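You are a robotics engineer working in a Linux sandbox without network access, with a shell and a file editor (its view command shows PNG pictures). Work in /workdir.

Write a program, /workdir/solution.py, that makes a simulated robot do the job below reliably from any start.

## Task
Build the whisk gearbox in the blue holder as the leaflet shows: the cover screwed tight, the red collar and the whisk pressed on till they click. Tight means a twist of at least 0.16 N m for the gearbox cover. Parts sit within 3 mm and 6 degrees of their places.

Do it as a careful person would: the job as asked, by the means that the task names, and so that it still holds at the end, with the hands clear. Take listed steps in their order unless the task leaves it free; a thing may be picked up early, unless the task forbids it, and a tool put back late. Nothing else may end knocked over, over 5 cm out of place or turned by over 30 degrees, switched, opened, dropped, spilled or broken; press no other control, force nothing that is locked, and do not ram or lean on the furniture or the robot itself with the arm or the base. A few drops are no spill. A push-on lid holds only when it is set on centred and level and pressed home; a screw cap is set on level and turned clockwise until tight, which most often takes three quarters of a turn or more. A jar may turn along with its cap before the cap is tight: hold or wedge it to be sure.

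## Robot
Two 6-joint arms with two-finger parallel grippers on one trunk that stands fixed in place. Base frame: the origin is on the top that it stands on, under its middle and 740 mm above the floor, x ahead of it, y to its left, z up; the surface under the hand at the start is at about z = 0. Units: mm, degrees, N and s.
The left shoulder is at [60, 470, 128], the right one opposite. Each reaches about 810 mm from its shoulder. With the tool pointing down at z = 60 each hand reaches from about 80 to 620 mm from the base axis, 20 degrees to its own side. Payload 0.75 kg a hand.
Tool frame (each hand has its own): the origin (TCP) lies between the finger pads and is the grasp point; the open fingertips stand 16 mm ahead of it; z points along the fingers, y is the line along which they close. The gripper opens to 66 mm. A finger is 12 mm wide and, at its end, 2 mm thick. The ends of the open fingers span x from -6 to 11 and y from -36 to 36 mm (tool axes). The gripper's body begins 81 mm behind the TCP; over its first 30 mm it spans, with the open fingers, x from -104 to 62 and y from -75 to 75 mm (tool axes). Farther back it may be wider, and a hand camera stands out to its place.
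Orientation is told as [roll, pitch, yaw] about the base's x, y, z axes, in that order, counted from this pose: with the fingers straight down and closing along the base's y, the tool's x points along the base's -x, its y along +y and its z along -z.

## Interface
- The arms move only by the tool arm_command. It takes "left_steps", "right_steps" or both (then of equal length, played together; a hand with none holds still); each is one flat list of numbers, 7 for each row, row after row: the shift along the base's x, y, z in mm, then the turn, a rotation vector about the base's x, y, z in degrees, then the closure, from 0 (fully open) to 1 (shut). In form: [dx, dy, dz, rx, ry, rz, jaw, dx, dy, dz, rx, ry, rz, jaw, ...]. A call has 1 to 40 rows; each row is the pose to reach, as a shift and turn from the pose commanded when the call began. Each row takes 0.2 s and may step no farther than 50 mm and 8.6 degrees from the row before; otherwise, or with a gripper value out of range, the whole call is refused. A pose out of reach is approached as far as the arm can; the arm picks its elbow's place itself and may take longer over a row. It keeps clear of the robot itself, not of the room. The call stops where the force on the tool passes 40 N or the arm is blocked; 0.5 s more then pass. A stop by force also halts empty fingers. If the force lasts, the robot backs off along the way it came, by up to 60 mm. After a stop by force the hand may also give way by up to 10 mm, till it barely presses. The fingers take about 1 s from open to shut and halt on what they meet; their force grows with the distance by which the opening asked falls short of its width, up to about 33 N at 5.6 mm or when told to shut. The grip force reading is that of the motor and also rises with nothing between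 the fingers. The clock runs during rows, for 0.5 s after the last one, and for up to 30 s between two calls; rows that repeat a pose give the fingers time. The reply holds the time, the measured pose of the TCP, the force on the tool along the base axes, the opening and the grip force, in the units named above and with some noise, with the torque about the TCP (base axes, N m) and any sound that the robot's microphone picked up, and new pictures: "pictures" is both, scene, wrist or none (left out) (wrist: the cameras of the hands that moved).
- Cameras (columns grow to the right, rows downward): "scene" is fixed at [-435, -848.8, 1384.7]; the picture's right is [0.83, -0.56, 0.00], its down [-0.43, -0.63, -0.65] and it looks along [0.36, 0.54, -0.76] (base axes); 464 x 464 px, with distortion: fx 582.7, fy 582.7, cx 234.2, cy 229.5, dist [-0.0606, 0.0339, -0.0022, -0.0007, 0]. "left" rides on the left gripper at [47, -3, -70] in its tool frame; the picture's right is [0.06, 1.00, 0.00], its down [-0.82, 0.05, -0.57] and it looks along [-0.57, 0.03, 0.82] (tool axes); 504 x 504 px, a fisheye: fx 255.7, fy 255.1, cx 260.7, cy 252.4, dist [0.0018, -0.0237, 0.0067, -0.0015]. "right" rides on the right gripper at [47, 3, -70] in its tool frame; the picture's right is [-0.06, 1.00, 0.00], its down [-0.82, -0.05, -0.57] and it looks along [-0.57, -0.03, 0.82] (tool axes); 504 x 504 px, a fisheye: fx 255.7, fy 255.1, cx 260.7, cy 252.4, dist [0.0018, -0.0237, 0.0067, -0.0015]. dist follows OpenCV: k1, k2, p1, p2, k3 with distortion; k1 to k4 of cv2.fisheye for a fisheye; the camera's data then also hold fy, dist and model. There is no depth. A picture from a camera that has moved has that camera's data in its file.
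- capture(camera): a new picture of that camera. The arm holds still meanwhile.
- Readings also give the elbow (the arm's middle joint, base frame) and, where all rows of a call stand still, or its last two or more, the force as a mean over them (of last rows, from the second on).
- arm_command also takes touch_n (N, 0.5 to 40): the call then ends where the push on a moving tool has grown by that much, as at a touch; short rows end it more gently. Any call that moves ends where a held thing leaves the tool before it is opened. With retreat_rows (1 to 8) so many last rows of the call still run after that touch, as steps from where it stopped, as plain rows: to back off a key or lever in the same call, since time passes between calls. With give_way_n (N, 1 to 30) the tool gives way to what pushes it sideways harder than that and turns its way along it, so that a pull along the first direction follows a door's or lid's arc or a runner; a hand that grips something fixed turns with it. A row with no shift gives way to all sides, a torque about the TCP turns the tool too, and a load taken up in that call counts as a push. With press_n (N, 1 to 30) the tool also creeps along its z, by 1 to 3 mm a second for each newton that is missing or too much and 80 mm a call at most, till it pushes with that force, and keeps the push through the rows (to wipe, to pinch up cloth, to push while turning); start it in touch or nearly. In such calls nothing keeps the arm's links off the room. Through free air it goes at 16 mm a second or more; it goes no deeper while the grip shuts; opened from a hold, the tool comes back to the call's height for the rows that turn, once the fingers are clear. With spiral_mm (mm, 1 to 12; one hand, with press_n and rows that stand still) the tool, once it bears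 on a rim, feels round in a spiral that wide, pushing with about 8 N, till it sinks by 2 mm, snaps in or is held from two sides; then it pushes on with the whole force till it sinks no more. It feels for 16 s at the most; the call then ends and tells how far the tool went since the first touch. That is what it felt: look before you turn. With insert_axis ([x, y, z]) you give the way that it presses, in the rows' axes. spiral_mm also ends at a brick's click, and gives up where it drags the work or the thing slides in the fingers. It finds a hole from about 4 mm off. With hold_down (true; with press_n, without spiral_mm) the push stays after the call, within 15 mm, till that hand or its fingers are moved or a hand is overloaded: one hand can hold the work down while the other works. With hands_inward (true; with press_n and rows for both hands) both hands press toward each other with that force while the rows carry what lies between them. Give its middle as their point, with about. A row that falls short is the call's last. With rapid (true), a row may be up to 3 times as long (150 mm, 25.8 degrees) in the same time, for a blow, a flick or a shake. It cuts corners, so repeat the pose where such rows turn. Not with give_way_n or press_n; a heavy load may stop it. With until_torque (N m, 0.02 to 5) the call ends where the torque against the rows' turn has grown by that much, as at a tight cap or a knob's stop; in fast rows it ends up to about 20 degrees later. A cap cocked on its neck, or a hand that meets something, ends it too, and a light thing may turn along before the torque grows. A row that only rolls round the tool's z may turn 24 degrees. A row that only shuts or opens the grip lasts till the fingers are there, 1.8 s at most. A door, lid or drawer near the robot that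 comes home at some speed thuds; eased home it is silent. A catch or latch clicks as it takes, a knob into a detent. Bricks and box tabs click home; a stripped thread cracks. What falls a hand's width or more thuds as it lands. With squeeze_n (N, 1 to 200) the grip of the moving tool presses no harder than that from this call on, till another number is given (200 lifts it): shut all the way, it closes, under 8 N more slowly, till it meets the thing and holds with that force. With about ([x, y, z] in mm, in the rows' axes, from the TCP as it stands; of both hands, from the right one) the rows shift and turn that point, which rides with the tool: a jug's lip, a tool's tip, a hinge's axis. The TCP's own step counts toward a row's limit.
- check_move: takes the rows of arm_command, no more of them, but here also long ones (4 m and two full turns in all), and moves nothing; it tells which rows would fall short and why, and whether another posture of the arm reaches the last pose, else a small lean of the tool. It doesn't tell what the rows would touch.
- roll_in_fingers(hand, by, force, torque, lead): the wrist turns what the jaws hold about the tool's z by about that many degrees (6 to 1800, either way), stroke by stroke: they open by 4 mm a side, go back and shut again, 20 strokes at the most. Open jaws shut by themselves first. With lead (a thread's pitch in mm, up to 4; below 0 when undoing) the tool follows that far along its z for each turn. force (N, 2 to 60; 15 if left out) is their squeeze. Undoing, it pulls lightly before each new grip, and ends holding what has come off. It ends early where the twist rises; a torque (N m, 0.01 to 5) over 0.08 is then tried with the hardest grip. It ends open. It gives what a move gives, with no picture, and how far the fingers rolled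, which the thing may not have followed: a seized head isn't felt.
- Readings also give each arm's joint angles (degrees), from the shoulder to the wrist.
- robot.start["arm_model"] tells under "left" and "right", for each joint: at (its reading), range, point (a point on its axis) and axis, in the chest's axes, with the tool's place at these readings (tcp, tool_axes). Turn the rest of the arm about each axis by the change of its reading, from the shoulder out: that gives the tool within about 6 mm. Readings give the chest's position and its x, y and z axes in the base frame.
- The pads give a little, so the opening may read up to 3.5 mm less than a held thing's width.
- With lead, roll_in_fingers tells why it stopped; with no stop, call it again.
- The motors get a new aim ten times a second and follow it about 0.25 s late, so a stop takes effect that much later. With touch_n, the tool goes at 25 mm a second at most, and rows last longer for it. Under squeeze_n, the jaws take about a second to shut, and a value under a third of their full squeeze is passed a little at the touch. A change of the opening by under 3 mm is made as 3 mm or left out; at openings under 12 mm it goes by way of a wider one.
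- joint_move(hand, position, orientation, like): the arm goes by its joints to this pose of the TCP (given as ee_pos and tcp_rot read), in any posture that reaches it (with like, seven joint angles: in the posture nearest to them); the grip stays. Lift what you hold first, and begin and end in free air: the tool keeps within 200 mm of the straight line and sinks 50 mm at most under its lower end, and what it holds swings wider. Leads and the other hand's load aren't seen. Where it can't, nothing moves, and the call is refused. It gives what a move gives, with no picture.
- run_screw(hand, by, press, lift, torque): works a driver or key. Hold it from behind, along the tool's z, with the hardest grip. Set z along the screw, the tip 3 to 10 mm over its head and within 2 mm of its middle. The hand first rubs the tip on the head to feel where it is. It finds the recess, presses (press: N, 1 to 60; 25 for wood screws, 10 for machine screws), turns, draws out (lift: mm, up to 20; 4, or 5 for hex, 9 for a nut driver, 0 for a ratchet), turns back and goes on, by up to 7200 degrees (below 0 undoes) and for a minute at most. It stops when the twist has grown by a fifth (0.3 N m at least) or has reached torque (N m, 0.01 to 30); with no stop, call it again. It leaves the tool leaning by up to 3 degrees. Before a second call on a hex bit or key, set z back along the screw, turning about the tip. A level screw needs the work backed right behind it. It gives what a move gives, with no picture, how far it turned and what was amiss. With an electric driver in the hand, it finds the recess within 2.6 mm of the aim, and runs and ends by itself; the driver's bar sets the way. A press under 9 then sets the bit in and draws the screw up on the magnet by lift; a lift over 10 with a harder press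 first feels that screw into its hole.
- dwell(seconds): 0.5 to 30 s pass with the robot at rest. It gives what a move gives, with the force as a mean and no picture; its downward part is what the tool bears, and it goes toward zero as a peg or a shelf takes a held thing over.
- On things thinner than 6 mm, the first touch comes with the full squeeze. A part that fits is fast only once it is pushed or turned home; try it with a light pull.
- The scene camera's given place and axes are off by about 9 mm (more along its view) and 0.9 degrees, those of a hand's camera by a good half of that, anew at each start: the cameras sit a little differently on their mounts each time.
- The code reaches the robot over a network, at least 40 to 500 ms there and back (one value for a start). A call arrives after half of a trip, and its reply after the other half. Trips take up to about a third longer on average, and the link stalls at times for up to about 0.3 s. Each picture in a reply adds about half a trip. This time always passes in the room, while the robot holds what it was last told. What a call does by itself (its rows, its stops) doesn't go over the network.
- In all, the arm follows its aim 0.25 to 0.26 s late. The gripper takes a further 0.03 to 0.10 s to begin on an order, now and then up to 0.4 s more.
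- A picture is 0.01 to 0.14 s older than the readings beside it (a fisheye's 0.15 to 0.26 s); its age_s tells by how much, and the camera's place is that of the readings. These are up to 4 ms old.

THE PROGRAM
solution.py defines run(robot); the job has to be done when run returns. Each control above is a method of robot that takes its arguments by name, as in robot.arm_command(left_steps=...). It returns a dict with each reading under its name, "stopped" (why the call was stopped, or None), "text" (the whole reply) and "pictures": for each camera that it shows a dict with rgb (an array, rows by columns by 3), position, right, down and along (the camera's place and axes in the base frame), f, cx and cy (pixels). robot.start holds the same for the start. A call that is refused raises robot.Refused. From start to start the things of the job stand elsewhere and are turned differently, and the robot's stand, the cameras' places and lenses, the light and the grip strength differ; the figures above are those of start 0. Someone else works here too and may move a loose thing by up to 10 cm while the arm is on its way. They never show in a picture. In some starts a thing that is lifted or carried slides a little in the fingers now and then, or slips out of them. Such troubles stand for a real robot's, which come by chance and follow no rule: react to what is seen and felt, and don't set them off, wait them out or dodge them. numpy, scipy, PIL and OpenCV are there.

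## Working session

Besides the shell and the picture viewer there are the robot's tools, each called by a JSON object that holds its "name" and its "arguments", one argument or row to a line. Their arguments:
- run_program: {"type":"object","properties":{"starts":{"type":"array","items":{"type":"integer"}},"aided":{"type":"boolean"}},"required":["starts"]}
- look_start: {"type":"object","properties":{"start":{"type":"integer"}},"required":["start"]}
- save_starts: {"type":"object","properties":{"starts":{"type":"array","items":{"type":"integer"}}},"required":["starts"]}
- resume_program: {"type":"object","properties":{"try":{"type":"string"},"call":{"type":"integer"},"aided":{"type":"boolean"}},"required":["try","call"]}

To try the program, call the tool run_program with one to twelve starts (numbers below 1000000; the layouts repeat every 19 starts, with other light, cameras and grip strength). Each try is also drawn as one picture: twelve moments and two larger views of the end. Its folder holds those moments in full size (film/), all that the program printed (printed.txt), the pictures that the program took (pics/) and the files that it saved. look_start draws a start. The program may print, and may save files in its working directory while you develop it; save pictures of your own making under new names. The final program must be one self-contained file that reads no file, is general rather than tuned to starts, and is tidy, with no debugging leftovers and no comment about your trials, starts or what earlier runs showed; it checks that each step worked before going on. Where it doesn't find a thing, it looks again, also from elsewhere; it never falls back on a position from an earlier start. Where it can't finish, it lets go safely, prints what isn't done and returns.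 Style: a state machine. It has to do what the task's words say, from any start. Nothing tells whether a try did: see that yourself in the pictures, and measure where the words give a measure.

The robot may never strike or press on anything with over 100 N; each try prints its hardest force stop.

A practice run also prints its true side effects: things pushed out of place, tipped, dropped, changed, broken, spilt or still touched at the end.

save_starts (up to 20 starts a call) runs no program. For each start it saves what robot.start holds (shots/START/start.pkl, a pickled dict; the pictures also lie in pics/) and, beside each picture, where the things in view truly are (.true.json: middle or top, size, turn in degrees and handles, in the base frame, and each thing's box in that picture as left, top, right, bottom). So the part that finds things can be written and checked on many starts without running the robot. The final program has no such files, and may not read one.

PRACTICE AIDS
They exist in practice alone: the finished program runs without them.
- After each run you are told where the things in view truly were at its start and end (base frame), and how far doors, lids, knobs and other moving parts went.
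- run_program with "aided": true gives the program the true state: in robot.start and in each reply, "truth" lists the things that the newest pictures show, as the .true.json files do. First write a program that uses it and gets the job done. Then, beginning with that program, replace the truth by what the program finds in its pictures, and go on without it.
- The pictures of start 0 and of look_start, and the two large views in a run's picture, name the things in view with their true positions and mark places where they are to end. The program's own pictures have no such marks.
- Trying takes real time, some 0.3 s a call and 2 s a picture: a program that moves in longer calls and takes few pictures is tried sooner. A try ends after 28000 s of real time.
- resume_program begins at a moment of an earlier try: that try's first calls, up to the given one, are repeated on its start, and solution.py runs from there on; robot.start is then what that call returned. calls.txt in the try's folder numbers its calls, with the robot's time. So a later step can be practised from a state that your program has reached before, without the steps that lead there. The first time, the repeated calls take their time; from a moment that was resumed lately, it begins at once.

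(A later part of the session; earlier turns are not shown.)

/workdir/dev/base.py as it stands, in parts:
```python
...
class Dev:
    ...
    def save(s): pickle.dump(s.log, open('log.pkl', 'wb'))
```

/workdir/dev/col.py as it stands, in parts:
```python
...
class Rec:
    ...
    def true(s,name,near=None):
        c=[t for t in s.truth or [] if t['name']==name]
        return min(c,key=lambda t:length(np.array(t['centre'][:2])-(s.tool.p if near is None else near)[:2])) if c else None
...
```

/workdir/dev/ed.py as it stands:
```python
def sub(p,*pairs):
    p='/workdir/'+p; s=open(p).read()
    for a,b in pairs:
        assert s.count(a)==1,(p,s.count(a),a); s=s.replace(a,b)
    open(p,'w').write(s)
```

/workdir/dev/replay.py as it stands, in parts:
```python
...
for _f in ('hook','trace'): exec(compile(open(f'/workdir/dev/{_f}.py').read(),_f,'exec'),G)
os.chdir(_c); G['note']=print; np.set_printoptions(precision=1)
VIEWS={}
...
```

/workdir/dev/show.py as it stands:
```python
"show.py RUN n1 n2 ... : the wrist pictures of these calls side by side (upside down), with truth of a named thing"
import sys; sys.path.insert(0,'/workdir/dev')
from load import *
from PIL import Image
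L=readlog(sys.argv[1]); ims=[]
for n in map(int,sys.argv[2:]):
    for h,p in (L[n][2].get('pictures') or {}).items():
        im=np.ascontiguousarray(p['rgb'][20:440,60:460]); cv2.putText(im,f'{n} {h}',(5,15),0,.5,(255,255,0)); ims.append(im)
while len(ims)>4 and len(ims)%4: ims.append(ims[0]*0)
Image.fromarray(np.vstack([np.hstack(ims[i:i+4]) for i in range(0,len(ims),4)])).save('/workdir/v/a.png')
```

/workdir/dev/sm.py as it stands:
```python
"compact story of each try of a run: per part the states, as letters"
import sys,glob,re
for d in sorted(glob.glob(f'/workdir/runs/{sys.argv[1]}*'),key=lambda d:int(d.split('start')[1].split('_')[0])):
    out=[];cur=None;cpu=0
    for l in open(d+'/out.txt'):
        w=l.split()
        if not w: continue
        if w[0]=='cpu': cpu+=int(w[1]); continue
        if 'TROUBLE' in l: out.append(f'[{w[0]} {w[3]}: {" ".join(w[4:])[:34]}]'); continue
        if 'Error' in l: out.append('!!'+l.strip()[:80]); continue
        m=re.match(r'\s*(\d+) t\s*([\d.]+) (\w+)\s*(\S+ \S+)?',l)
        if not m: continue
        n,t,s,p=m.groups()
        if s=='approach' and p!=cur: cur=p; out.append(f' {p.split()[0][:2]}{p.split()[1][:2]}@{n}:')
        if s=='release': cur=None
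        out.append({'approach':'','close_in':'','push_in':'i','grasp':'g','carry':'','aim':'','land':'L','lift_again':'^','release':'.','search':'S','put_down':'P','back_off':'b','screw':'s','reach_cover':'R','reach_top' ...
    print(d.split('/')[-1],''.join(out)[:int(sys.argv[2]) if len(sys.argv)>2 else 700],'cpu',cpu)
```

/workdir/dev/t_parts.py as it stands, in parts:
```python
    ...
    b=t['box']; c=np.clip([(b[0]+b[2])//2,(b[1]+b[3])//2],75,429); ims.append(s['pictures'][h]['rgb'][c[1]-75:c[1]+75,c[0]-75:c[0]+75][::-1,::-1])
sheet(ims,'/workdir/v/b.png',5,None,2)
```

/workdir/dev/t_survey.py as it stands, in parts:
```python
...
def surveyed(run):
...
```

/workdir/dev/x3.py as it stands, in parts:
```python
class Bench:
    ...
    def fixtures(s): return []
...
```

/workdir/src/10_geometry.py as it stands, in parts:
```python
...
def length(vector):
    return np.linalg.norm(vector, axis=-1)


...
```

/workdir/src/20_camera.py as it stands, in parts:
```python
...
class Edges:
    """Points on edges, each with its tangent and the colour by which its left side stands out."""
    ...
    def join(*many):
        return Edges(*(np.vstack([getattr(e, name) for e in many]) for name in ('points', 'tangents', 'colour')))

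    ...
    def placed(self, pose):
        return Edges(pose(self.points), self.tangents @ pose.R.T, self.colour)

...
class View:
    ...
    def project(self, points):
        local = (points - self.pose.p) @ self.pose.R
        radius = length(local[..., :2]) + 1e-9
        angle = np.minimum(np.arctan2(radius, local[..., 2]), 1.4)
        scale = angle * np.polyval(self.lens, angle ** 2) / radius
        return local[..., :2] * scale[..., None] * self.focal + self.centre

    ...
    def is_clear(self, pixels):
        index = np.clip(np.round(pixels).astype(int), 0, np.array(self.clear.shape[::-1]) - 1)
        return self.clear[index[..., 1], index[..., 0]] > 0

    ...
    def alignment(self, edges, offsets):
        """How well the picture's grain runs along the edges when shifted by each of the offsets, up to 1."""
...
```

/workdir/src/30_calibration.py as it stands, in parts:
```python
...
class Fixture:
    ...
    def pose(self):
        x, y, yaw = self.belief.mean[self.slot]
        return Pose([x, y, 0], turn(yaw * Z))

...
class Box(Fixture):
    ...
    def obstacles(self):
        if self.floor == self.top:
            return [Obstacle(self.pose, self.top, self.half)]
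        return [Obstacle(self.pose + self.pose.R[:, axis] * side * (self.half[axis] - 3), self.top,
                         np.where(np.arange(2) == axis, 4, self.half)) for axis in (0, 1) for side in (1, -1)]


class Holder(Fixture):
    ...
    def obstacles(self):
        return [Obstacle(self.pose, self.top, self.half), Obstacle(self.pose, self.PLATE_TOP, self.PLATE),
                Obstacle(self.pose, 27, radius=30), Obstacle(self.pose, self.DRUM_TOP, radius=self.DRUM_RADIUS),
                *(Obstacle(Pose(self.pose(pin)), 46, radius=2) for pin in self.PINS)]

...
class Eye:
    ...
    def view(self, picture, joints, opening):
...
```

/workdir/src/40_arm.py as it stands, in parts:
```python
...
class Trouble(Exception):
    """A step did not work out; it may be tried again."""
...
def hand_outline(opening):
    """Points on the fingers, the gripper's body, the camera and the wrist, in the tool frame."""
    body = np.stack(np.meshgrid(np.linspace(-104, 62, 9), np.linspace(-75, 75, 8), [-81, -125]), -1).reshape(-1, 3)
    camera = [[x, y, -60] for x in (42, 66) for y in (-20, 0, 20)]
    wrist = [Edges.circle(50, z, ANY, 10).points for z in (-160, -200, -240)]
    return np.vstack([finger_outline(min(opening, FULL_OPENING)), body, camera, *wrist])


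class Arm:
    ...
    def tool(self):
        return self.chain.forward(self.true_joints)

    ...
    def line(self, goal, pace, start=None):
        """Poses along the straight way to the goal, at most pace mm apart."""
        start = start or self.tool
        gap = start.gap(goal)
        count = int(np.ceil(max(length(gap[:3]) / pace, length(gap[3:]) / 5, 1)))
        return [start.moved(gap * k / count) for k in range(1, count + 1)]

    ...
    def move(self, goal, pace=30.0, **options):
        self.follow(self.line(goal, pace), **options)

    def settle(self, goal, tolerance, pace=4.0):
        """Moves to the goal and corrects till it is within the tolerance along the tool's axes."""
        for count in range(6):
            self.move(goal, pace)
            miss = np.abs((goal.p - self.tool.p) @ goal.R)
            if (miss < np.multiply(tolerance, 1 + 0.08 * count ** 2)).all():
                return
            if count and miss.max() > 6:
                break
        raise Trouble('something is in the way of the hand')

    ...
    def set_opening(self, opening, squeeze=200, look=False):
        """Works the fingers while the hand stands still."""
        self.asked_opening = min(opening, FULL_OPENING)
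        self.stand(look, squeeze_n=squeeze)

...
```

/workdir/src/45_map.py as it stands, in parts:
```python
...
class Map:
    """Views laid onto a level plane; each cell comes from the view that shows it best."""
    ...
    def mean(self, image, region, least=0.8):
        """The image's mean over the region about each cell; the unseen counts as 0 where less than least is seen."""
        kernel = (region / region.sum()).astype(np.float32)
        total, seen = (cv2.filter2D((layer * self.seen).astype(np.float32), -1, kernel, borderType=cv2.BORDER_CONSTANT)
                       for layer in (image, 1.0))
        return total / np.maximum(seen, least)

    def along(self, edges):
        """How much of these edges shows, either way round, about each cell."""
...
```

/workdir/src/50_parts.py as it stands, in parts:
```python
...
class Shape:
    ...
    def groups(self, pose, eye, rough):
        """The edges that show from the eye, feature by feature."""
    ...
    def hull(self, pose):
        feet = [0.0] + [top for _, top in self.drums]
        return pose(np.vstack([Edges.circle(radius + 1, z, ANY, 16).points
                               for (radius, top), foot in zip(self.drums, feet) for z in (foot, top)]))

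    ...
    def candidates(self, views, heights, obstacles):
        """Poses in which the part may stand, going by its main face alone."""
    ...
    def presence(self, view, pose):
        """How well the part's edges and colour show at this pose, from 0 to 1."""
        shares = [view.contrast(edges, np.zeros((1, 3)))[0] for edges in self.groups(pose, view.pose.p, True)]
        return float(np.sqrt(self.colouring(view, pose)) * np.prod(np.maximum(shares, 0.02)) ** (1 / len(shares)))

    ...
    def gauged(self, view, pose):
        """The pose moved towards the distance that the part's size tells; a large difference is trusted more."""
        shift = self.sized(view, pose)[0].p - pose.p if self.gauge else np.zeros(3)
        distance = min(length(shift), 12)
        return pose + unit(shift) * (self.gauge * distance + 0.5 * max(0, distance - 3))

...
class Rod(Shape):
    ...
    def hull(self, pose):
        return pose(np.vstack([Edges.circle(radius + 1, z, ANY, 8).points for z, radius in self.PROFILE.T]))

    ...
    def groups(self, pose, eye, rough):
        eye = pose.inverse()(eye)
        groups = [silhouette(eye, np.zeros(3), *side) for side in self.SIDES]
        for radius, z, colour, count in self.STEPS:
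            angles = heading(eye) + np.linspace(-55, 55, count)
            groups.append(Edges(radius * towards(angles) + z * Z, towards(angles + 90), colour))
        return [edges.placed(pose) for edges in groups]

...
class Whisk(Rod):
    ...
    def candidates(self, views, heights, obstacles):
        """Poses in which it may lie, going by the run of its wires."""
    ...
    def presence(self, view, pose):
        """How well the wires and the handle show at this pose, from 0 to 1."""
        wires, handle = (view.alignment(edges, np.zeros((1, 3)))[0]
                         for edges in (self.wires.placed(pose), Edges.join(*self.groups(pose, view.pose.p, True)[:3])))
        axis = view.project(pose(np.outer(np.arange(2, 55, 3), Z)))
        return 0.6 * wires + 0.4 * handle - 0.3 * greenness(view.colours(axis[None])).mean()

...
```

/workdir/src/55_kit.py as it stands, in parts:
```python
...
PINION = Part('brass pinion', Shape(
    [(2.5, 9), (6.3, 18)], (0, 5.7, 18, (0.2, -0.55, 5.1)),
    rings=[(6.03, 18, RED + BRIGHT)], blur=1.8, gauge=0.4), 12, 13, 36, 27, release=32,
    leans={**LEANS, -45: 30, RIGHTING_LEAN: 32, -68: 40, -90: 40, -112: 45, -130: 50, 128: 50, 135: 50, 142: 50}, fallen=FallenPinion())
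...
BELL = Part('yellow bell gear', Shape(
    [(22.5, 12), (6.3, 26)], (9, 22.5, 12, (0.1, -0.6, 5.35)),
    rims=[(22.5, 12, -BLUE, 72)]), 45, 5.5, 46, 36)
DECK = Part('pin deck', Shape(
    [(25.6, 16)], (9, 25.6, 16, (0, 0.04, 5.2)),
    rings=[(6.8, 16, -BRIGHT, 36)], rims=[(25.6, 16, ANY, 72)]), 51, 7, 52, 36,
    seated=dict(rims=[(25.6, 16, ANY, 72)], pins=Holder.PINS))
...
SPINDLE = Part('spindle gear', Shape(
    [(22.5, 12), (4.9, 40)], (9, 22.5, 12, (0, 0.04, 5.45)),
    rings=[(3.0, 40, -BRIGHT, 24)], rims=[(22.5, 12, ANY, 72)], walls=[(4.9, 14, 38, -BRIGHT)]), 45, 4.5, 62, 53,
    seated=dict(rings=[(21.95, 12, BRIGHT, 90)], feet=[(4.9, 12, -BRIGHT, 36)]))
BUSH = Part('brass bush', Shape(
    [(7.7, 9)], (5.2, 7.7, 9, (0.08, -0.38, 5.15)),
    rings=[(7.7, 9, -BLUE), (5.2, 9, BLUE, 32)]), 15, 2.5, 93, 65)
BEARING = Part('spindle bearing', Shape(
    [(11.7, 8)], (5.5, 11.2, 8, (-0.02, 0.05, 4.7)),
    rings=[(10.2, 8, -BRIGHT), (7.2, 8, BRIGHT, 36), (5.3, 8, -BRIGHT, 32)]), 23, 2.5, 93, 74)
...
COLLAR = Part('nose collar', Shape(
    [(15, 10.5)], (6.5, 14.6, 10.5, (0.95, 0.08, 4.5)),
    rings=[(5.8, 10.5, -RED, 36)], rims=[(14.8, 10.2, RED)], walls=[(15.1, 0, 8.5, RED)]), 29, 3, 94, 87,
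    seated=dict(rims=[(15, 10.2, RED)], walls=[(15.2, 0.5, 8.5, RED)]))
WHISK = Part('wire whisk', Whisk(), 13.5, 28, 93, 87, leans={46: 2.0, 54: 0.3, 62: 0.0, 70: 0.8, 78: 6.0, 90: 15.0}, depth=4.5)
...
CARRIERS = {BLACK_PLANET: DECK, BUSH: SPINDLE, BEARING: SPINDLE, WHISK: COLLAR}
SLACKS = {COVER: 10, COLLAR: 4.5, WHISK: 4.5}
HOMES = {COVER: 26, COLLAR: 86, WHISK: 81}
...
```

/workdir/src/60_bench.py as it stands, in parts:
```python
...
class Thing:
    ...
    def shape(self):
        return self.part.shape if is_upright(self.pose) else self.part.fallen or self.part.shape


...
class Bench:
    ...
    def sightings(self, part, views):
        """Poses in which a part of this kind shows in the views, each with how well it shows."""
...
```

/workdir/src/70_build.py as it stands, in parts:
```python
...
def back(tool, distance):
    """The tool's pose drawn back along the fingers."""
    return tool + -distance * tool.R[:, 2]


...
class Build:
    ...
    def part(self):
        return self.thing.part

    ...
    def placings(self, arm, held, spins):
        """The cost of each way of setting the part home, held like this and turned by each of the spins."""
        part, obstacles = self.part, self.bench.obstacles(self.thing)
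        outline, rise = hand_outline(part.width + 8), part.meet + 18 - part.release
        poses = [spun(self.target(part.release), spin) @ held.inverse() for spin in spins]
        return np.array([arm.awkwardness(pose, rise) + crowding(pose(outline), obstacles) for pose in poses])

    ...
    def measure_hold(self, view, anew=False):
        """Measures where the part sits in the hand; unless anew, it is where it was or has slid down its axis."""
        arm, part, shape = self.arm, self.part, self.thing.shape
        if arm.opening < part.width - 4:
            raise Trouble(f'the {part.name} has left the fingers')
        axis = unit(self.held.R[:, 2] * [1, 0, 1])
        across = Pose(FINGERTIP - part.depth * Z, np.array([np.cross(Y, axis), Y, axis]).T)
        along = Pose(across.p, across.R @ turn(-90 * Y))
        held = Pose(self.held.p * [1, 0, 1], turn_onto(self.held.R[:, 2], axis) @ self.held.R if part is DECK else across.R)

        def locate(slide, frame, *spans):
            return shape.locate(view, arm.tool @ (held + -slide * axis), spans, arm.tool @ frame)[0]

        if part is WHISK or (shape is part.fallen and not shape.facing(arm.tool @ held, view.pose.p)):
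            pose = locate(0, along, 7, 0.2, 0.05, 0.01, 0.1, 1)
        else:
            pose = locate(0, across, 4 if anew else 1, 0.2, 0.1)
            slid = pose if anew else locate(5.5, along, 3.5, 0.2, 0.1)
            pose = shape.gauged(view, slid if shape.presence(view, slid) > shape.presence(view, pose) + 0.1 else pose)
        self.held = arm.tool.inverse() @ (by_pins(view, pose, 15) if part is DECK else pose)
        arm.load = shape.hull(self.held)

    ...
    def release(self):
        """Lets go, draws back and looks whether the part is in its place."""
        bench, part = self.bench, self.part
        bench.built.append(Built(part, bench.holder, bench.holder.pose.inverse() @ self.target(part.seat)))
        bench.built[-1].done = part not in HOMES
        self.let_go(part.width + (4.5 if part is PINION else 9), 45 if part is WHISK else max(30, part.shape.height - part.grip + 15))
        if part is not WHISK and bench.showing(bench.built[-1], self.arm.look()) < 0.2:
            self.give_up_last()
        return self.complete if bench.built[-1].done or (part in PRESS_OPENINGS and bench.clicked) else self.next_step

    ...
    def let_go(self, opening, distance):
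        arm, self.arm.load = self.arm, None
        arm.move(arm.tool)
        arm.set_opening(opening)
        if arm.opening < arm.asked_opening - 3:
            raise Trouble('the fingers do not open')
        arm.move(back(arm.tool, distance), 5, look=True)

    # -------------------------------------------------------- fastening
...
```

View /workdir/v/a.png

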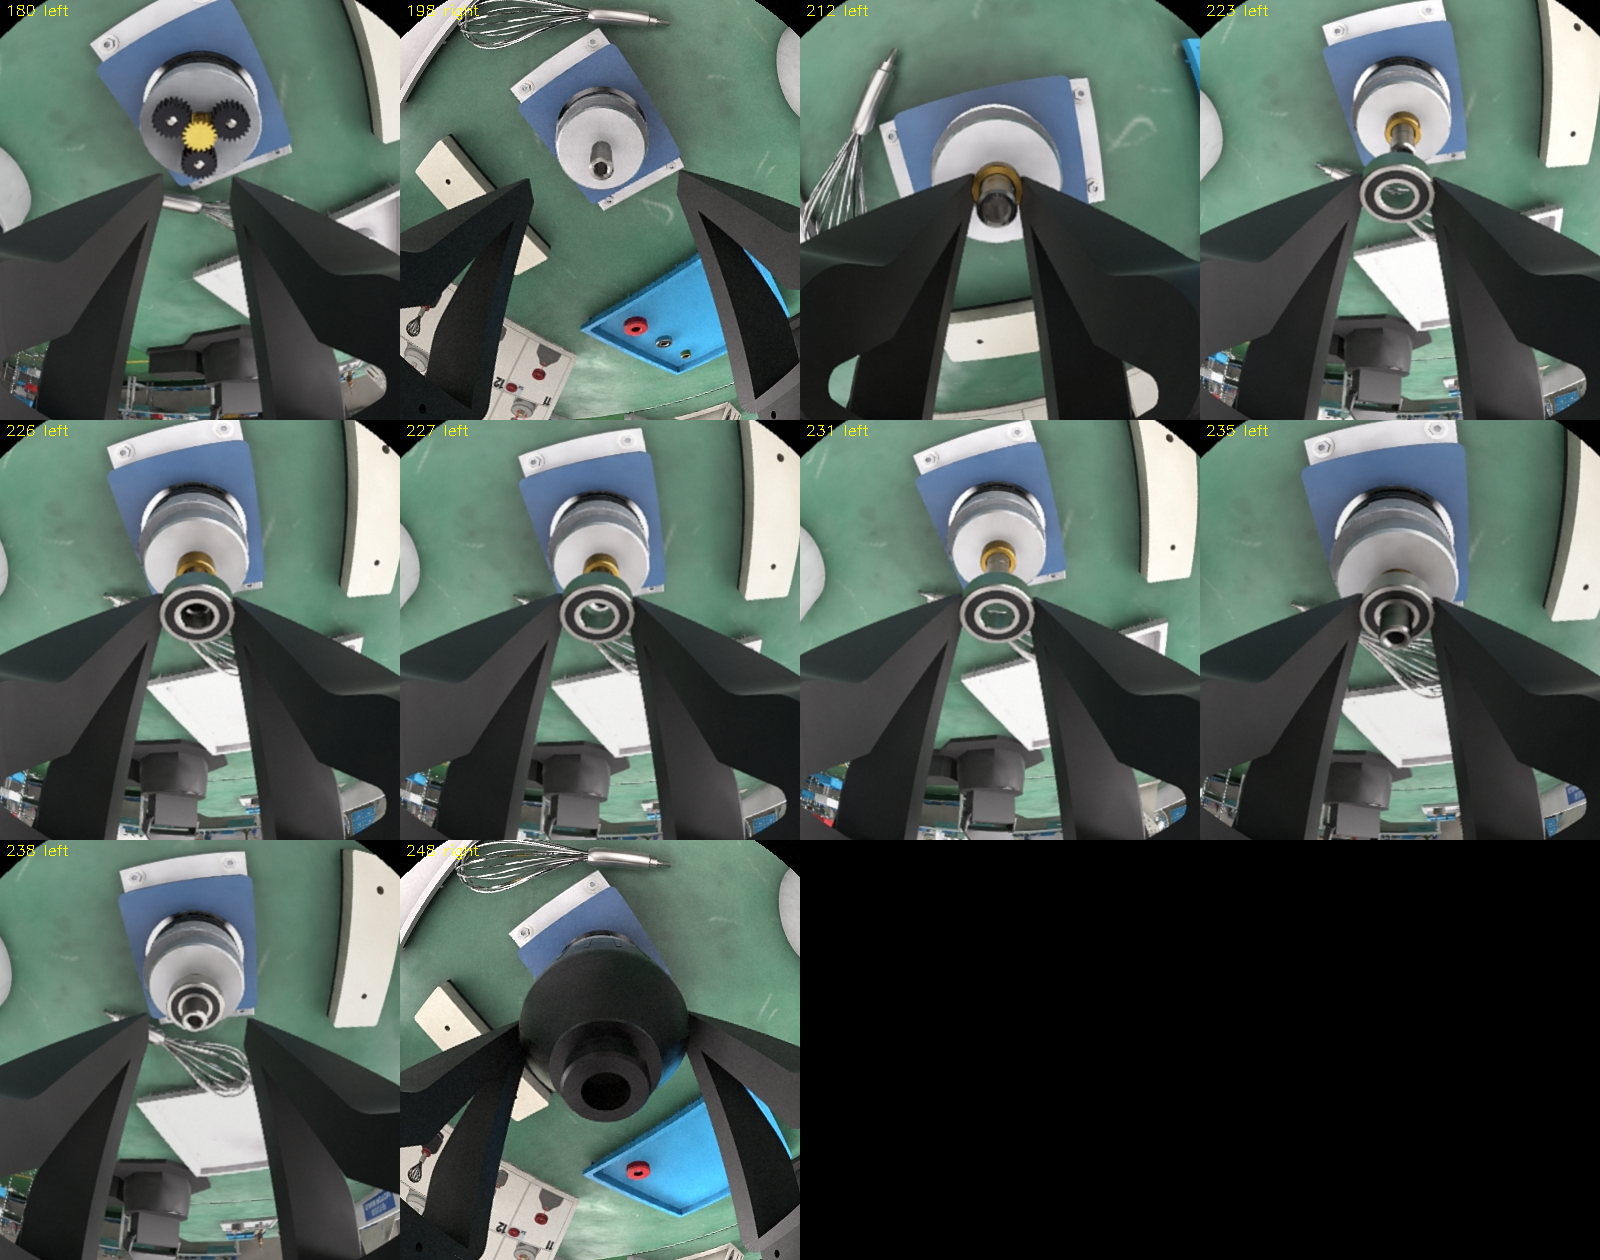

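```bash
cd /workdir; cat > /tmp/e.py <<'EOF'
import sys; sys.path.insert(0,'/workdir/dev')
from ed import sub
sub('src/40_arm.py',
("""        for count in range(6):
            self.move(goal, pace)
            miss = np.abs((goal.p - self.tool.p) @ goal.R)
            if (miss < np.multiply(tolerance, 1 + 0.08 * count ** 2)).all():
                return
            if count and miss.max() > 6:
                break
""","""        for count in range(-1, 6):
            miss = np.abs((goal.p - self.tool.p) @ goal.R)
            if (miss < np.multiply(tolerance, 1 + 0.08 * count ** 2)).all():
                return
            if count == 5 or (count > 0 and miss.max() > 6):
                break
            self.move(goal, pace)
"""))
sub('src/70_build.py',
("""        arm, self.arm.load = self.arm, None
        arm.move(arm.tool)
        arm.set_opening(opening)
        if arm.opening < arm.asked_opening - 3:
            raise Trouble('the fingers do not open')
        arm.move(back(arm.tool, distance), 5, look=True)
""","""        \"\"\"Opens the fingers and draws them back, centred so that they do not drag the part along.\"\"\"
        arm, centred, self.arm.load = self.arm, self.arm.tool, None
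        arm.move(centred)
        arm.set_opening(opening)
        if arm.opening < arm.asked_opening - 3:
            raise Trouble('the fingers do not open')
        arm.settle(centred + Z, (4, 1.2, 4))
        arm.move(back(centred, distance), 5, look=True)
"""),
("self.let_go(part.width + (4.5 if part is PINION else 9), ","self.let_go(part.width + RELEASE_MARGINS.get(part, 9), "),
("outline, rise = hand_outline(part.width + 8), part.meet","outline, rise = hand_outline(part.width + max(8, RELEASE_MARGINS.get(part, 0))), part.meet"),
("pose = shape.gauged(view, slid if shape.presence(view, slid) > shape.presence(view, pose) + 0.1 else pose)","pose = slid if shape.presence(view, slid) > shape.presence(view, pose) + 0.1 else pose"),
)
sub('src/55_kit.py',("SLACKS = {","RELEASE_MARGINS = {PINION: 4.5, BELL: 15, DECK: 15, SPINDLE: 15, BUSH: 13, BEARING: 13, COLLAR: 13}\nSLACKS = {"))
EOF
python /tmp/e.py; sed -n '/nose collar  /,$p' runs/037_start103/out.txt | tail -48 | head -20 | cut -c1-200; ls runs/03[1-3]_start8 runs/03[1-3]_start27 runs/03[1-3]_start46 -d 2>/dev/null; python dev/sm.py 032 | grep "start8 " | cut -c1-600;  python dev/sm.py 033 | grep "start8 " | cut -c1-600; python dev/show.py 037_start103 365 367 368 369
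```

```text
385 TROUBLE in approach no hand can take the wire whisk
 386 t 970.3 back_off   wire whisk   r op 66.0 F[5.  3.8 0.6]  
 386 t 970.3 approach   wire whisk   r op 66.0 F[5.  3.8 0.6] lean1 at[ 437.8 -449.5    8.5] lying-174  
 388 t 973.7 search     [('wire wh', [399, -233, 9])]
388 TROUBLE in approach no hand can take the wire whisk
 389 t 981.0 back_off   wire whisk   r op 66.0 F[6.8 0.4 1.1]  
 389 t 981.0 approach   wire whisk   r op 66.0 F[6.8 0.4 1.1] lean0 at[ 398.8 -233.2    8.5] lying-170  
 393 t 994.5 search     [('wire wh', [348, 58, 5])]
     cpu 10
393 TROUBLE in approach no hand can take the wire whisk
 394 t1001.5 back_off   wire whisk   r op 66.0 F[-4.3 -2.9 -2.9]  
 394 t1001.5 approach   wire whisk   r op 66.0 F[-4.3 -2.9 -2.9] lean0 at[348.2  58.2   4.5] lying-168  
 398 t1008.8 search     [('wire wh', [252, -253, 5])]
398 TROUBLE in approach no hand can take the wire whisk
 399 t1015.3 back_off   wire whisk   l op 66.0 F[-5.3  8.  -3. ]  
 399 t1015.3 approach   wire whisk   l op 66.0 F[-5.3  8.  -3. ] lean0 at[ 251.6 -252.6    4.5] lying20  
 409 t1048.0 search     [('wire wh', [315, 59, 5])]
     cpu 20
409 TROUBLE in approach no hand can take the wire whisk
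 410 t1055.8 back_off   wire whisk   r op 66.0 F[-0.3  0.3  2.5]  
runs/032_start8
032_start8  brpi@22:gL. whpl@35:gL. whpl@51:gL. whpl@66:gL^^L. yebe@90:gL. pide@104:gL. blpl@118:gL. blpl@136:gL. blpl@153:g^^L. spge@179:gL. brbu@196:g^L. spbe@214:gL. geco@231:gL^L^L^L^L[257 lift_again: the gearbox cover does not go on]bPbSbSbSbSbSbSb[352 search: the gearbox cover is nowhere to be]bSb[397 search: the gearbox cover is nowhere to be]bSbSbSbSbSbSb[473 search: the gearbox cover is nowhere to be]bSbSbSbS[519 approach: no hand can take the gearbox cover]bSbSbSbS[591 approach: no hand can take the gearbox cover]bSbSbSbSbS[677 approach: no hand can take the gearbox cover]bS[682 appr
```

View /workdir/runs/037_start103/film.png

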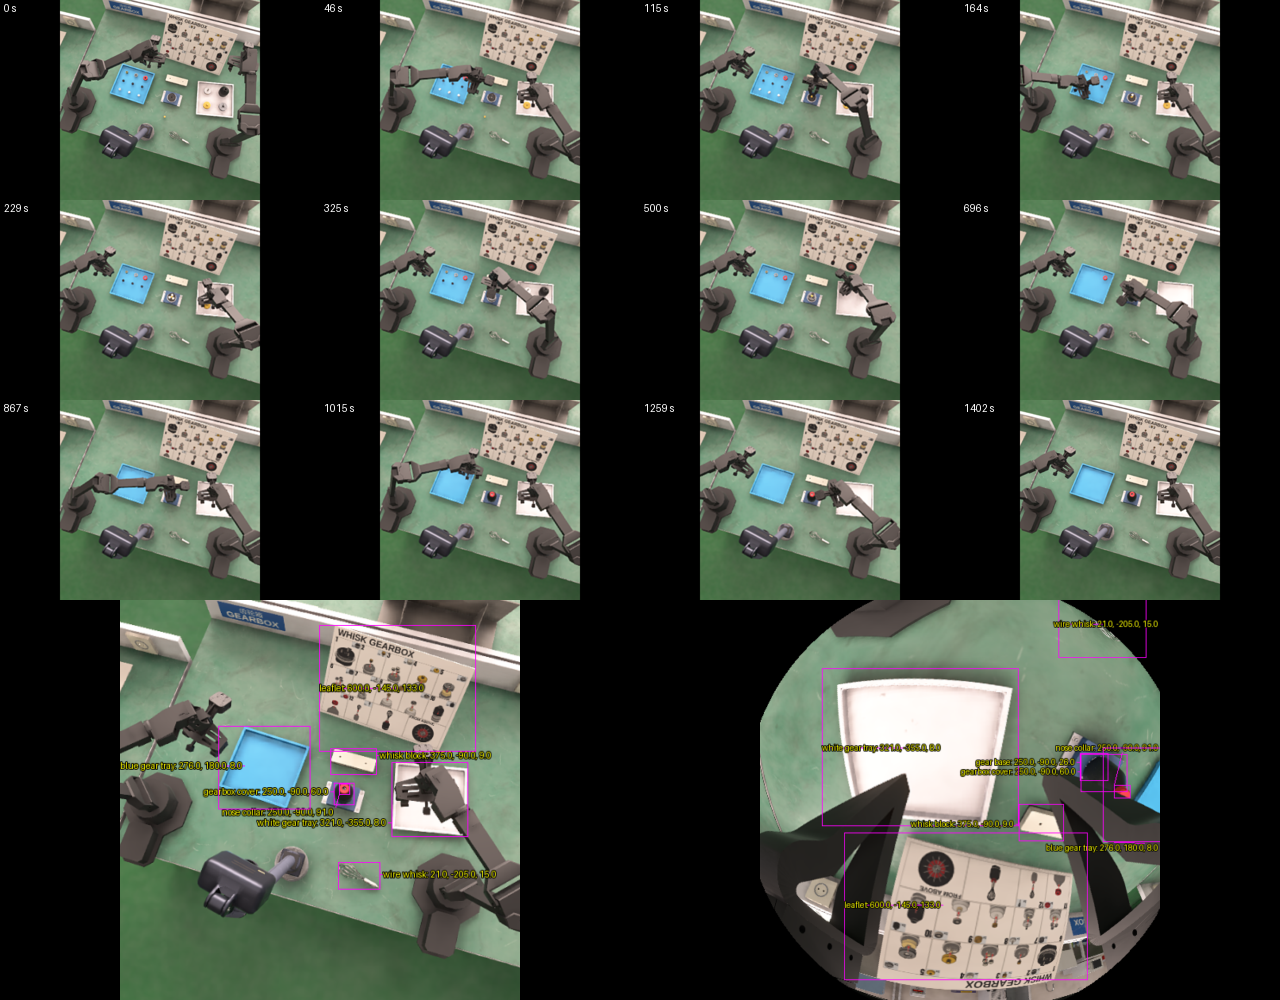

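```bash
cd /workdir; head -1 runs/037_start103/out.txt | cut -c1-900; grep -n -A16 "362 TROUBLE" runs/037_start103/out.txt | cut -c1-200; for s in 100 101 102 104 105 106 107 108 109 110 111; do head -1 runs/037_start$s/out.txt | grep -o "('wire wh'[^)]*)" ; done; cat dev/t_survey.py dev/dry.py; head -1 runs/032_start8/out.txt | grep -o "('wire wh'[^)]*)"; ls /tmp/sv | head -50
```

```text
  20 t  67.7 survey     [('black p', [274, 109, 4]), ('yellow ', [265, -317, 4]), ('black p', [279, 173, 4]), ('black p', [282, 238, 4]), ('brass p', [124, -85, 0]), ('gearbox', [376, -398, 4]), ('nose co', [336, 106, 4]), ('white p', [217, 176, 4]), ('white p', [212, 112, 4]), ('spindle', [341, 170, 4]), ('white p', [220, 241, 4]), ('spindle', [358, -300, 4]), ('pin dec', [282, -414, 4]), ('brass b', [343, 235, 4]), ('wire wh', [352, -163, 5])]
144:362 TROUBLE in approach no hand can take the wire whisk
145- 363 t 895.7 back_off   wire whisk   r op 17.2 F[-0.2  2.2 -3.9]  
146- 363 t 895.7 approach   wire whisk   r op 17.2 F[-0.2  2.2 -3.9] lean0 at[ 352.2 -162.9    4.5] lying94  
147- 365 t 898.4 search     [('wire wh', [167, 68, 19])]
148-369 TROUBLE in approach the wire whisk is not where it was seen presence-0.07 NO
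149- 371 t 914.2 back_off   wire whisk   l op 31.3 F[-6.5 14.4 -0.9]  
150- 371 t 914.2 approach   wire whisk   l op 31.3 F[-6.5 14.4 -0.9] lean33 at[167.   68.   19.4] lying-22  
151- 375 t 927.8 search     [('wire wh', [376, 66, 9])]
152-     cpu 10
153-375 TROUBLE in approach no hand can take the wire whisk
154- 376 t 935.2 back_off   wire whisk   l op 66.0 F[ 1.7 -5.2 -0.4]  
155- 376 t 935.2 approach   wire whisk   l op 66.0 F[ 1.7 -5.2 -0.4] lean15 at[375.6  65.8   8.5] lying96  
156- 378 t 940.0 search     [('wire wh', [405, -224, 19])]
157-382 TROUBLE in approach the wire whisk is not where it was seen presence-0.07 NO
158- 383 t 956.8 back_off   wire whisk   r op 31.0 F[2.1 1.  3.2]  
159- 383 t 956.8 approach   wire whisk   r op 31.0 F[2.1 1.  3.2] lean29 at[ 405.2 -224.1   19.4] lying173  
160- 385 t 963.2 search     [('wire wh', [438, -449, 9])]
('wire wh', [393, -88, 28])
('wire wh', [125, -83, 5])
('wire wh', [102, 74, 5])
('wire wh', [335, 53, 26])
('wire wh', [364, 38, 26])
('wire wh', [324, -35, 7])
('wire wh', [392, 101, 27])
('wire wh', [411, -112, 5])
('wire wh', [297, -102, 26])
('wire wh', [290, -105, 28])
('wire wh', [387, -177, 28])
"t_survey.py RUN... : replays the survey's looks; keeps (bench, views) in /tmp/sv/RUN.pkl"
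from replay import *
import re
os.makedirs('/tmp/sv',exist_ok=True)
def surveyed(run):
    path=f'/tmp/sv/{run}.pkl'
    if not os.path.exists(path):
        L=readlog(run); n=min(int(re.findall(r'state_(\d+)',f)[0]) for f in glob.glob(f'/workdir/runs/{run}/state_*.pkl'))
        b=Build(Fake(L)); views=[a.look(afresh=True) for a in b.arms]
        for name,k,o in L[1:n+1]:
            for a in b.arms:
                if name=='arm_command' and a.side+'_steps' in k:
                    a.read(o)
                    if a.picture: views.append(a.look(afresh=True))
        for v in views: v.eye.place(v)
        pickle.dump((b.bench,views),open(path,'wb'))
    return pickle.load(open(path,'rb'))
if __name__=='__main__':
  for run in sys.argv[1:]:
    be,V=surveyed(run); be.robot=Bench().robot; be.survey([p for p,_ in STEPS],V); be.loose=[t for t in be.loose if t.part is not WHISK]
    print(run,len(V),len(be.loose),[(round(float(s),2),t.pose([0,0,69.5]).round().tolist(),int(heading(t.pose.R[:,2]))) for s,t in sorted(be.sightings(WHISK,V),key=lambda p:-p[0])[:4]])
"dry.py LAYOUT... : plans the whole job on true positions with a perfect arm and no vision"
import sys; sys.path.insert(0,'/workdir/dev')
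from replay import *
import re
import time,types,traceback
np.set_printoptions(precision=0)
def truth(n):
    T = {}
    for f in sorted(glob.glob(f'/workdir/shots/{n % 19}/pics/*.true.json')):
        for t in json.load(open(f))['things']:
            if all(length(np.array(t['centre']) - u['centre']) > 5 for u in T.get(t['name'], [])): T.setdefault(t['name'], []).append(t)
    return T
class R:
    class Refused(Exception): pass
    def check_move(s,**k): return {'text':''}
def follow(self,poses,*a,**k):
    q=self.true_joints
    for p in poses:
        q=self.chain.solve(p,q)
        if q is None: raise Trouble('unreachable')
        self.least=min(getattr(self,'least',99),q[4])
    self.joints=q; self.reply['stopped']='torque' if 'until_torque' in k and B.turned>1000 else None
    if self.reply['stopped']: self.joints=self.chain.solve(B.stroke[0],B.arm.chain.reach(B.stroke[0]))
    if k.get('push',0)>11: self.bench.clicked=True
    if self.asked_opening>0: self.opening=self.asked_opening
    self.aims=self.joints
def stand(self,*a,**k): self.opening=self.asked_opening or (B.part.width if B.wanted and not (B.bench.built and not B.bench.built[-1].done) else 57)
Arm.follow=follow; Arm.stand=stand
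Arm.look=lambda self,**k: types.SimpleNamespace(pose=self.tool@self.eye.in_tool(),without=lambda *a:None,tool=self.tool)
Bench.confirm=lambda *a: True; Bench.shift_of=lambda *a: 0; Bench.showing=lambda *a: 1
def measure_hold(self,view,slack):
    axis = unit(self.held.R[:, 2] * [1, 0, 1]); axes=np.array([np.cross(Y, axis), Y, axis]).T
    if self.part is not DECK: self.held=Pose(self.held.p,axes)
Build.measure_hold=measure_hold
_best=Build.go_to_best
def best(self,options):
    o=_best(self,options); self.cost=o.cost; self.op=o.opening; return o
Build.go_to_best=best
def setup(run):
    global B
    old,V=pickle.load(open(f'/tmp/sv/{run}.pkl','rb')); old.robot=Bench().robot; old.survey([p for p,_ in STEPS],V)
    r=R(); r.start=pickle.load(open(f'/workdir/runs/{run}/log.pkl','rb'))[2]; B=b=Build(r); be=b.bench
    for f,g in zip([be.holder]+be.boxes,[old.holder]+old.boxes):
        if g.known: f.put(g.pose)
    be.leaflet,be.loose=old.leaflet,old.loose
    return b,None
def dry(n,prep=None,only=None):
    b,T=setup(n); t0=time.time(); out=[]; be=b.bench; be.surveyed=True
    if prep: prep(b)
    state=b.approach
    while state:
        name=state.__name__
        if name=='search': out.append(f'SEARCH {b.wanted[0].name}'); break
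        try: state=state()
        except Trouble as t: out.append(f'[{name}: {t}]'); state=b.recover(t) if b.troubles<2 else None; continue
        lean=np.degrees(np.arccos(min(1,-b.arm.tool.R[2,2])))
        if name=='approach' and hasattr(b,'cost'): out.append(f' {b.part.name[:2]}{b.part.name.split()[1][:2]}:{b.arm.side[0]}{b.cost:.0f}'+(f'/{lean:.0f}°' if lean>5 else '')+(f'/m{b.op-b.part.width:.0f}' if b.op-b.part.width<18 else ''))
        if name in('put_down','reach_cover','reach_top') or (name=='carry' and b.part is WHISK): out.append(f' {name}:{b.arm.side[0]}{b.cost:.0f}/{lean:.0f}°')
        if only and len(be.built)>=only: break
    print(n,''.join(out),'| j4',[round(getattr(a,'least',99)) for a in b.arms],f'{time.time()-t0:.0f}s',flush=True)
if __name__=='__main__':
    for n in sys.argv[1:]:
        try: dry(n)
        except Exception: print(n,traceback.format_exc())
('wire wh', [3, -269, 5])
031_start1.pkl
031_start11.pkl
031_start17.pkl
031_start2.pkl
031_start3.pkl
031_start4.pkl
```

```bash
cd /workdir; rm -f /tmp/sv/*; cat > dev/t_whisk.py <<'EOF'
import sys; sys.path.insert(0,'/workdir/dev')
from t_survey import *
import time
def true_whisk(run):
    n=int(run.split('start')[1])%19
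    for f in sorted(glob.glob(f'/workdir/shots/{n}/pics/*.true.json')):
        for t in json.load(open(f))['things']:
            if t['name']=='wire whisk': return np.array(t['centre'])
def parts(view,pose):
    sh=WHISK.shape
    wires,handle=(view.alignment(e,np.zeros((1,3)))[0] for e in (sh.wires.placed(pose),Edges.join(*sh.groups(pose,view.pose.p,True)[:3])))
    m=[view.alignment(sh.wires[k*19:k*19+19].placed(pose),np.zeros((1,3)))[0] for k in range(10)]
    return np.r_[wires,handle,np.sort(m)[:5].mean()]
for run in sys.argv[1:]:
    t0=time.time(); be,V=surveyed(run); be.loose=[]; T=true_whisk(run); out=[]
    for s,t in sorted(be.sightings(WHISK,V),key=lambda p:-p[0])[:3]:
        ok=length(t.pose([0,0,69.5])[:2]-T[:2])<25
        show=[v for v in V if v.is_clear(v.project(t.shape.hull(t.pose))).mean()>.7]; v=min(show,key=lambda v:length(t.pose.p-v.pose.p)**2/v.pose.p[2])
        out.append(f'{"T" if ok else "f"}{s:.2f}{parts(v,t.pose)}b{length(t.pose.p-v.pose.p)**2/v.pose.p[2]:.0f}')
    print(run,*out,round(time.time()-t0),flush=True)
EOF
sed -i 's/np.set_printoptions(precision=1)/np.set_printoptions(precision=2 if "t_whisk" in sys.argv[0] else 1)/' dev/replay.py
(python dev/t_whisk.py 037_start10{0,1,2,3,4,5} 032_start8 > /tmp/o1.txt 2>&1 &  python dev/t_whisk.py 037_start1{06,07,08,09,10,11} > /tmp/o2.txt 2>&1; wait); cat /tmp/o1.txt /tmp/o2.txt; python dev/show.py 037_start103 0 2 4 6 8 10 12 14 16 18 20
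```

```text
037_start100 T0.56[0.59 0.59 0.54]b273 T0.56[0.58 0.59 0.54]b272 f0.40[0.42 0.35 0.38]b182 31
037_start101 T0.54[0.59 0.45 0.55]b237 f0.31[0.26 0.37 0.11]b203 f0.30[ 0.15  0.51 -0.01]b243 32
037_start102 T0.57[0.46 0.65 0.17]b317 T0.57[0.44 0.65 0.16]b318 T0.57[0.44 0.65 0.16]b318 30
037_start103 f0.40[0.3  0.39 0.13]b314 f0.30[0.24 0.27 0.08]b287 f0.29[0.27 0.45 0.13]b315 31
037_start104 T0.54[0.67 0.43 0.6 ]b209 T0.54[0.64 0.42 0.58]b212 T0.49[0.46 0.55 0.35]b301 31
037_start105 T0.54[0.46 0.49 0.34]b304 f0.41[0.4  0.37 0.27]b763 f0.39[0.25 0.24 0.1 ]b315 32
032_start8 T0.57[0.48 0.69 0.43]b408 T0.57[0.48 0.69 0.43]b408 f0.38[0.26 0.34 0.12]b305 32
037_start106 f0.45[0.34 0.43 0.25]b426 T0.44[0.46 0.41 0.38]b294 f0.42[0.33 0.52 0.24]b426 32
037_start107 T0.47[0.16 0.34 0.07]b307 T0.47[0.17 0.34 0.07]b307 T0.43[0.26 0.37 0.12]b306 31
037_start108 T0.54[0.46 0.59 0.41]b378 f0.33[0.24 0.32 0.07]b169 f0.33[0.24 0.32 0.08]b169 31
037_start109 T0.60[0.63 0.6  0.58]b164 T0.60[0.64 0.59 0.58]b165 T0.60[0.63 0.61 0.58]b165 42
037_start110 f0.29[0.24 0.3  0.05]b159 f0.29[0.24 0.3  0.05]b159 f0.23[0.23 0.31 0.04]b158 32
037_start111 T0.57[0.63 0.57 0.59]b200 T0.54[0.6  0.46 0.54]b202 f0.36[0.35 0.42 0.29]b176 32
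```

```bash
cd /workdir; cat > /tmp/t.py <<'EOF'
import sys; sys.path.insert(0,'/workdir/dev')
from t_survey import *
from PIL import Image
ims=[]
for run in sys.argv[1:]:
    be,V=surveyed(run); m=Map(V,20,1.5); im=u8(m.rgb).copy()
    print(run,[(f.known,f.pose.p.round()) for f in be.fixtures],[be.belief.mean[v.eye.mount] for v in V[:2]],[ {be.fixtures.index(k):round(x[0],2) for k,x in v.matched.items()} for v in V])
    for p in WHISK.shape.candidates(V,be.heights,be.obstacles(be.block)):
        a,b=((q[:2]-[-120,-560])[::-1]/1.5 for q in (p.p,p([0,0,139]))); cv2.line(im,tuple(a.astype(int).tolist()),tuple(b.astype(int).tolist()),(255,0,0),1)
    ims.append(im[::-1,::-1])
Image.fromarray(np.vstack([np.hstack(ims[:2]),np.hstack(ims[2:])])).save('/workdir/v/b.png')
EOF
python /tmp/t.py 037_start103 037_start110 037_start106 032_start8
```

```text
037_start103 [(True, array([250., -94.,   0.])), (True, array([375., -95.,   0.])), (True, array([277., 173.,   0.])), (True, array([ 318., -358.,    0.]))] [array([ 7.9,  3.8, -5.6,  0. , -0.5, -0.2]), array([ 3.2, -3.7,  0.6,  0.4, -0. ,  0.2])] [{2: np.float64(1.0), 1: np.float64(1.0), 0: np.float64(1.0)}, {3: np.float64(0.95), 1: np.float64(1.0)}, {0: np.float64(1.0), 1: np.float64(1.0), 2: np.float64(1.0)}, {0: np.float64(1.0), 1: np.float64(1.0), 3: np.float64(1.0)}, {2: np.float64(1.0)}, {0: np.float64(1.0), 1: np.float64(1.0), 3: np.float64(1.0)}, {0: np.float64(1.0), 1: np.float64(1.0)}, {0: np.float64(1.0), 1: np.float64(1.0), 3: np.float64(1.0)}, {0: np.float64(1.0), 1: np.float64(1.0), 2: np.float64(1.0), 3: np.float64(1.0)}, {0: np.float64(1.0), 1: np.float64(1.0), 2: np.float64(1.0)}]
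037_start110 [(True, array([199., -40.,   0.])), (True, array([312., -38.,   0.])), (True, array([189., 211.,   0.])), (True, array([ 263., -296.,    0.]))] [array([-6.3, -0.6, 11.9,  0.2, -0.3, -0.1]), array([12.3,  0.7, -9.3,  0.2, -0.2,  0.2])] [{1: np.float64(0.88), 0: np.float64(1.0)}, {3: np.float64(1.0), 0: np.float64(0.97), 1: np.float64(1.0)}, {1: np.float64(0.88)}, {0: np.float64(0.98), 1: np.float64(1.0), 3: np.float64(1.0)}, {2: np.float64(1.0), 0: np.float64(0.98)}, {0: np.float64(1.0), 3: np.float64(1.0)}, {0: np.float64(0.98), 1: np.float64(0.92), 2: np.float64(1.0), 3: np.float64(1.0)}, {0: np.float64(1.0), 1: np.float64(1.0)}, {0: np.float64(1.0), 1: np.float64(1.0)}, {0: np.float64(0.99), 1: np.float64(0.97), 2: np.float64(1.0)}]
037_start106 [(True, array([241.,   8.,   0.])), (True, array([327.,   6.,   0.])), (True, array([275., 258.,   0.])), (True, array([ 296., -214.,    0.]))] [array([ 2.2, -1.9, 11.2,  0.1,  0.4, -0.4]), array([ 9.4,  1.7, -8.8,  0.3, -0.9, -0.2])] [{2: np.float64(1.0), 1: np.float64(0.85), 0: np.float64(1.0)}, {3: np.float64(1.0), 0: np.float64(1.0), 1: np.float64(0.95)}, {0: np.float64(1.0), 1: np.float64(0.9), 2: np.float64(1.0)}, {0: np.float64(0.98), 1: np.float64(0.95), 3: np.float64(1.0)}, {0: np.float64(1.0), 2: np.float64(1.0)}, {0: np.float64(1.0), 3: np.float64(1.0)}, {0: np.float64(1.0), 1: np.float64(0.98), 2: np.float64(1.0), 3: np.float64(1.0)}, {0: np.float64(1.0), 1: np.float64(0.92), 3: np.float64(1.0)}, {0: np.float64(0.97), 1: np.float64(0.98), 2: np.float64(1.0), 3: np.float64(0.76)}, {0: np.float64(1.0), 1: np.float64(0.93)}]
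032_start8 [(True, array([249., -93.,   0.])), (True, array([374., -94.,   0.])), (True, array([276., 173.,   0.])), (True, array([ 317., -359.,    0.]))] [array([ 3.4, -0.7, -5.8, -0.5,  0.3, -0.3]), array([-10.2,  -0.2,   7.5,   0.2,   0.3,  -0. ])] [{2: np.float64(1.0), 1: np.float64(1.0), 0: np.float64(1.0)}, {3: np.float64(1.0), 0: np.float64(1.0), 1: np.float64(1.0)}, {0: np.float64(1.0), 1: np.float64(1.0), 2: np.float64(1.0)}, {0: np.float64(1.0), 1: np.float64(1.0), 3: np.float64(1.0)}, {2: np.float64(0.98)}, {0: np.float64(1.0), 1: np.float64(1.0), 3: np.float64(1.0)}, {0: np.float64(1.0), 1: np.float64(1.0)}, {0: np.float64(1.0), 1: np.float64(1.0), 3: np.float64(1.0)}, {0: np.float64(1.0), 1: np.float64(1.0), 3: np.float64(1.0)}, {0: np.float64(1.0), 1: np.float64(1.0), 2: np.float64(1.0)}]
```

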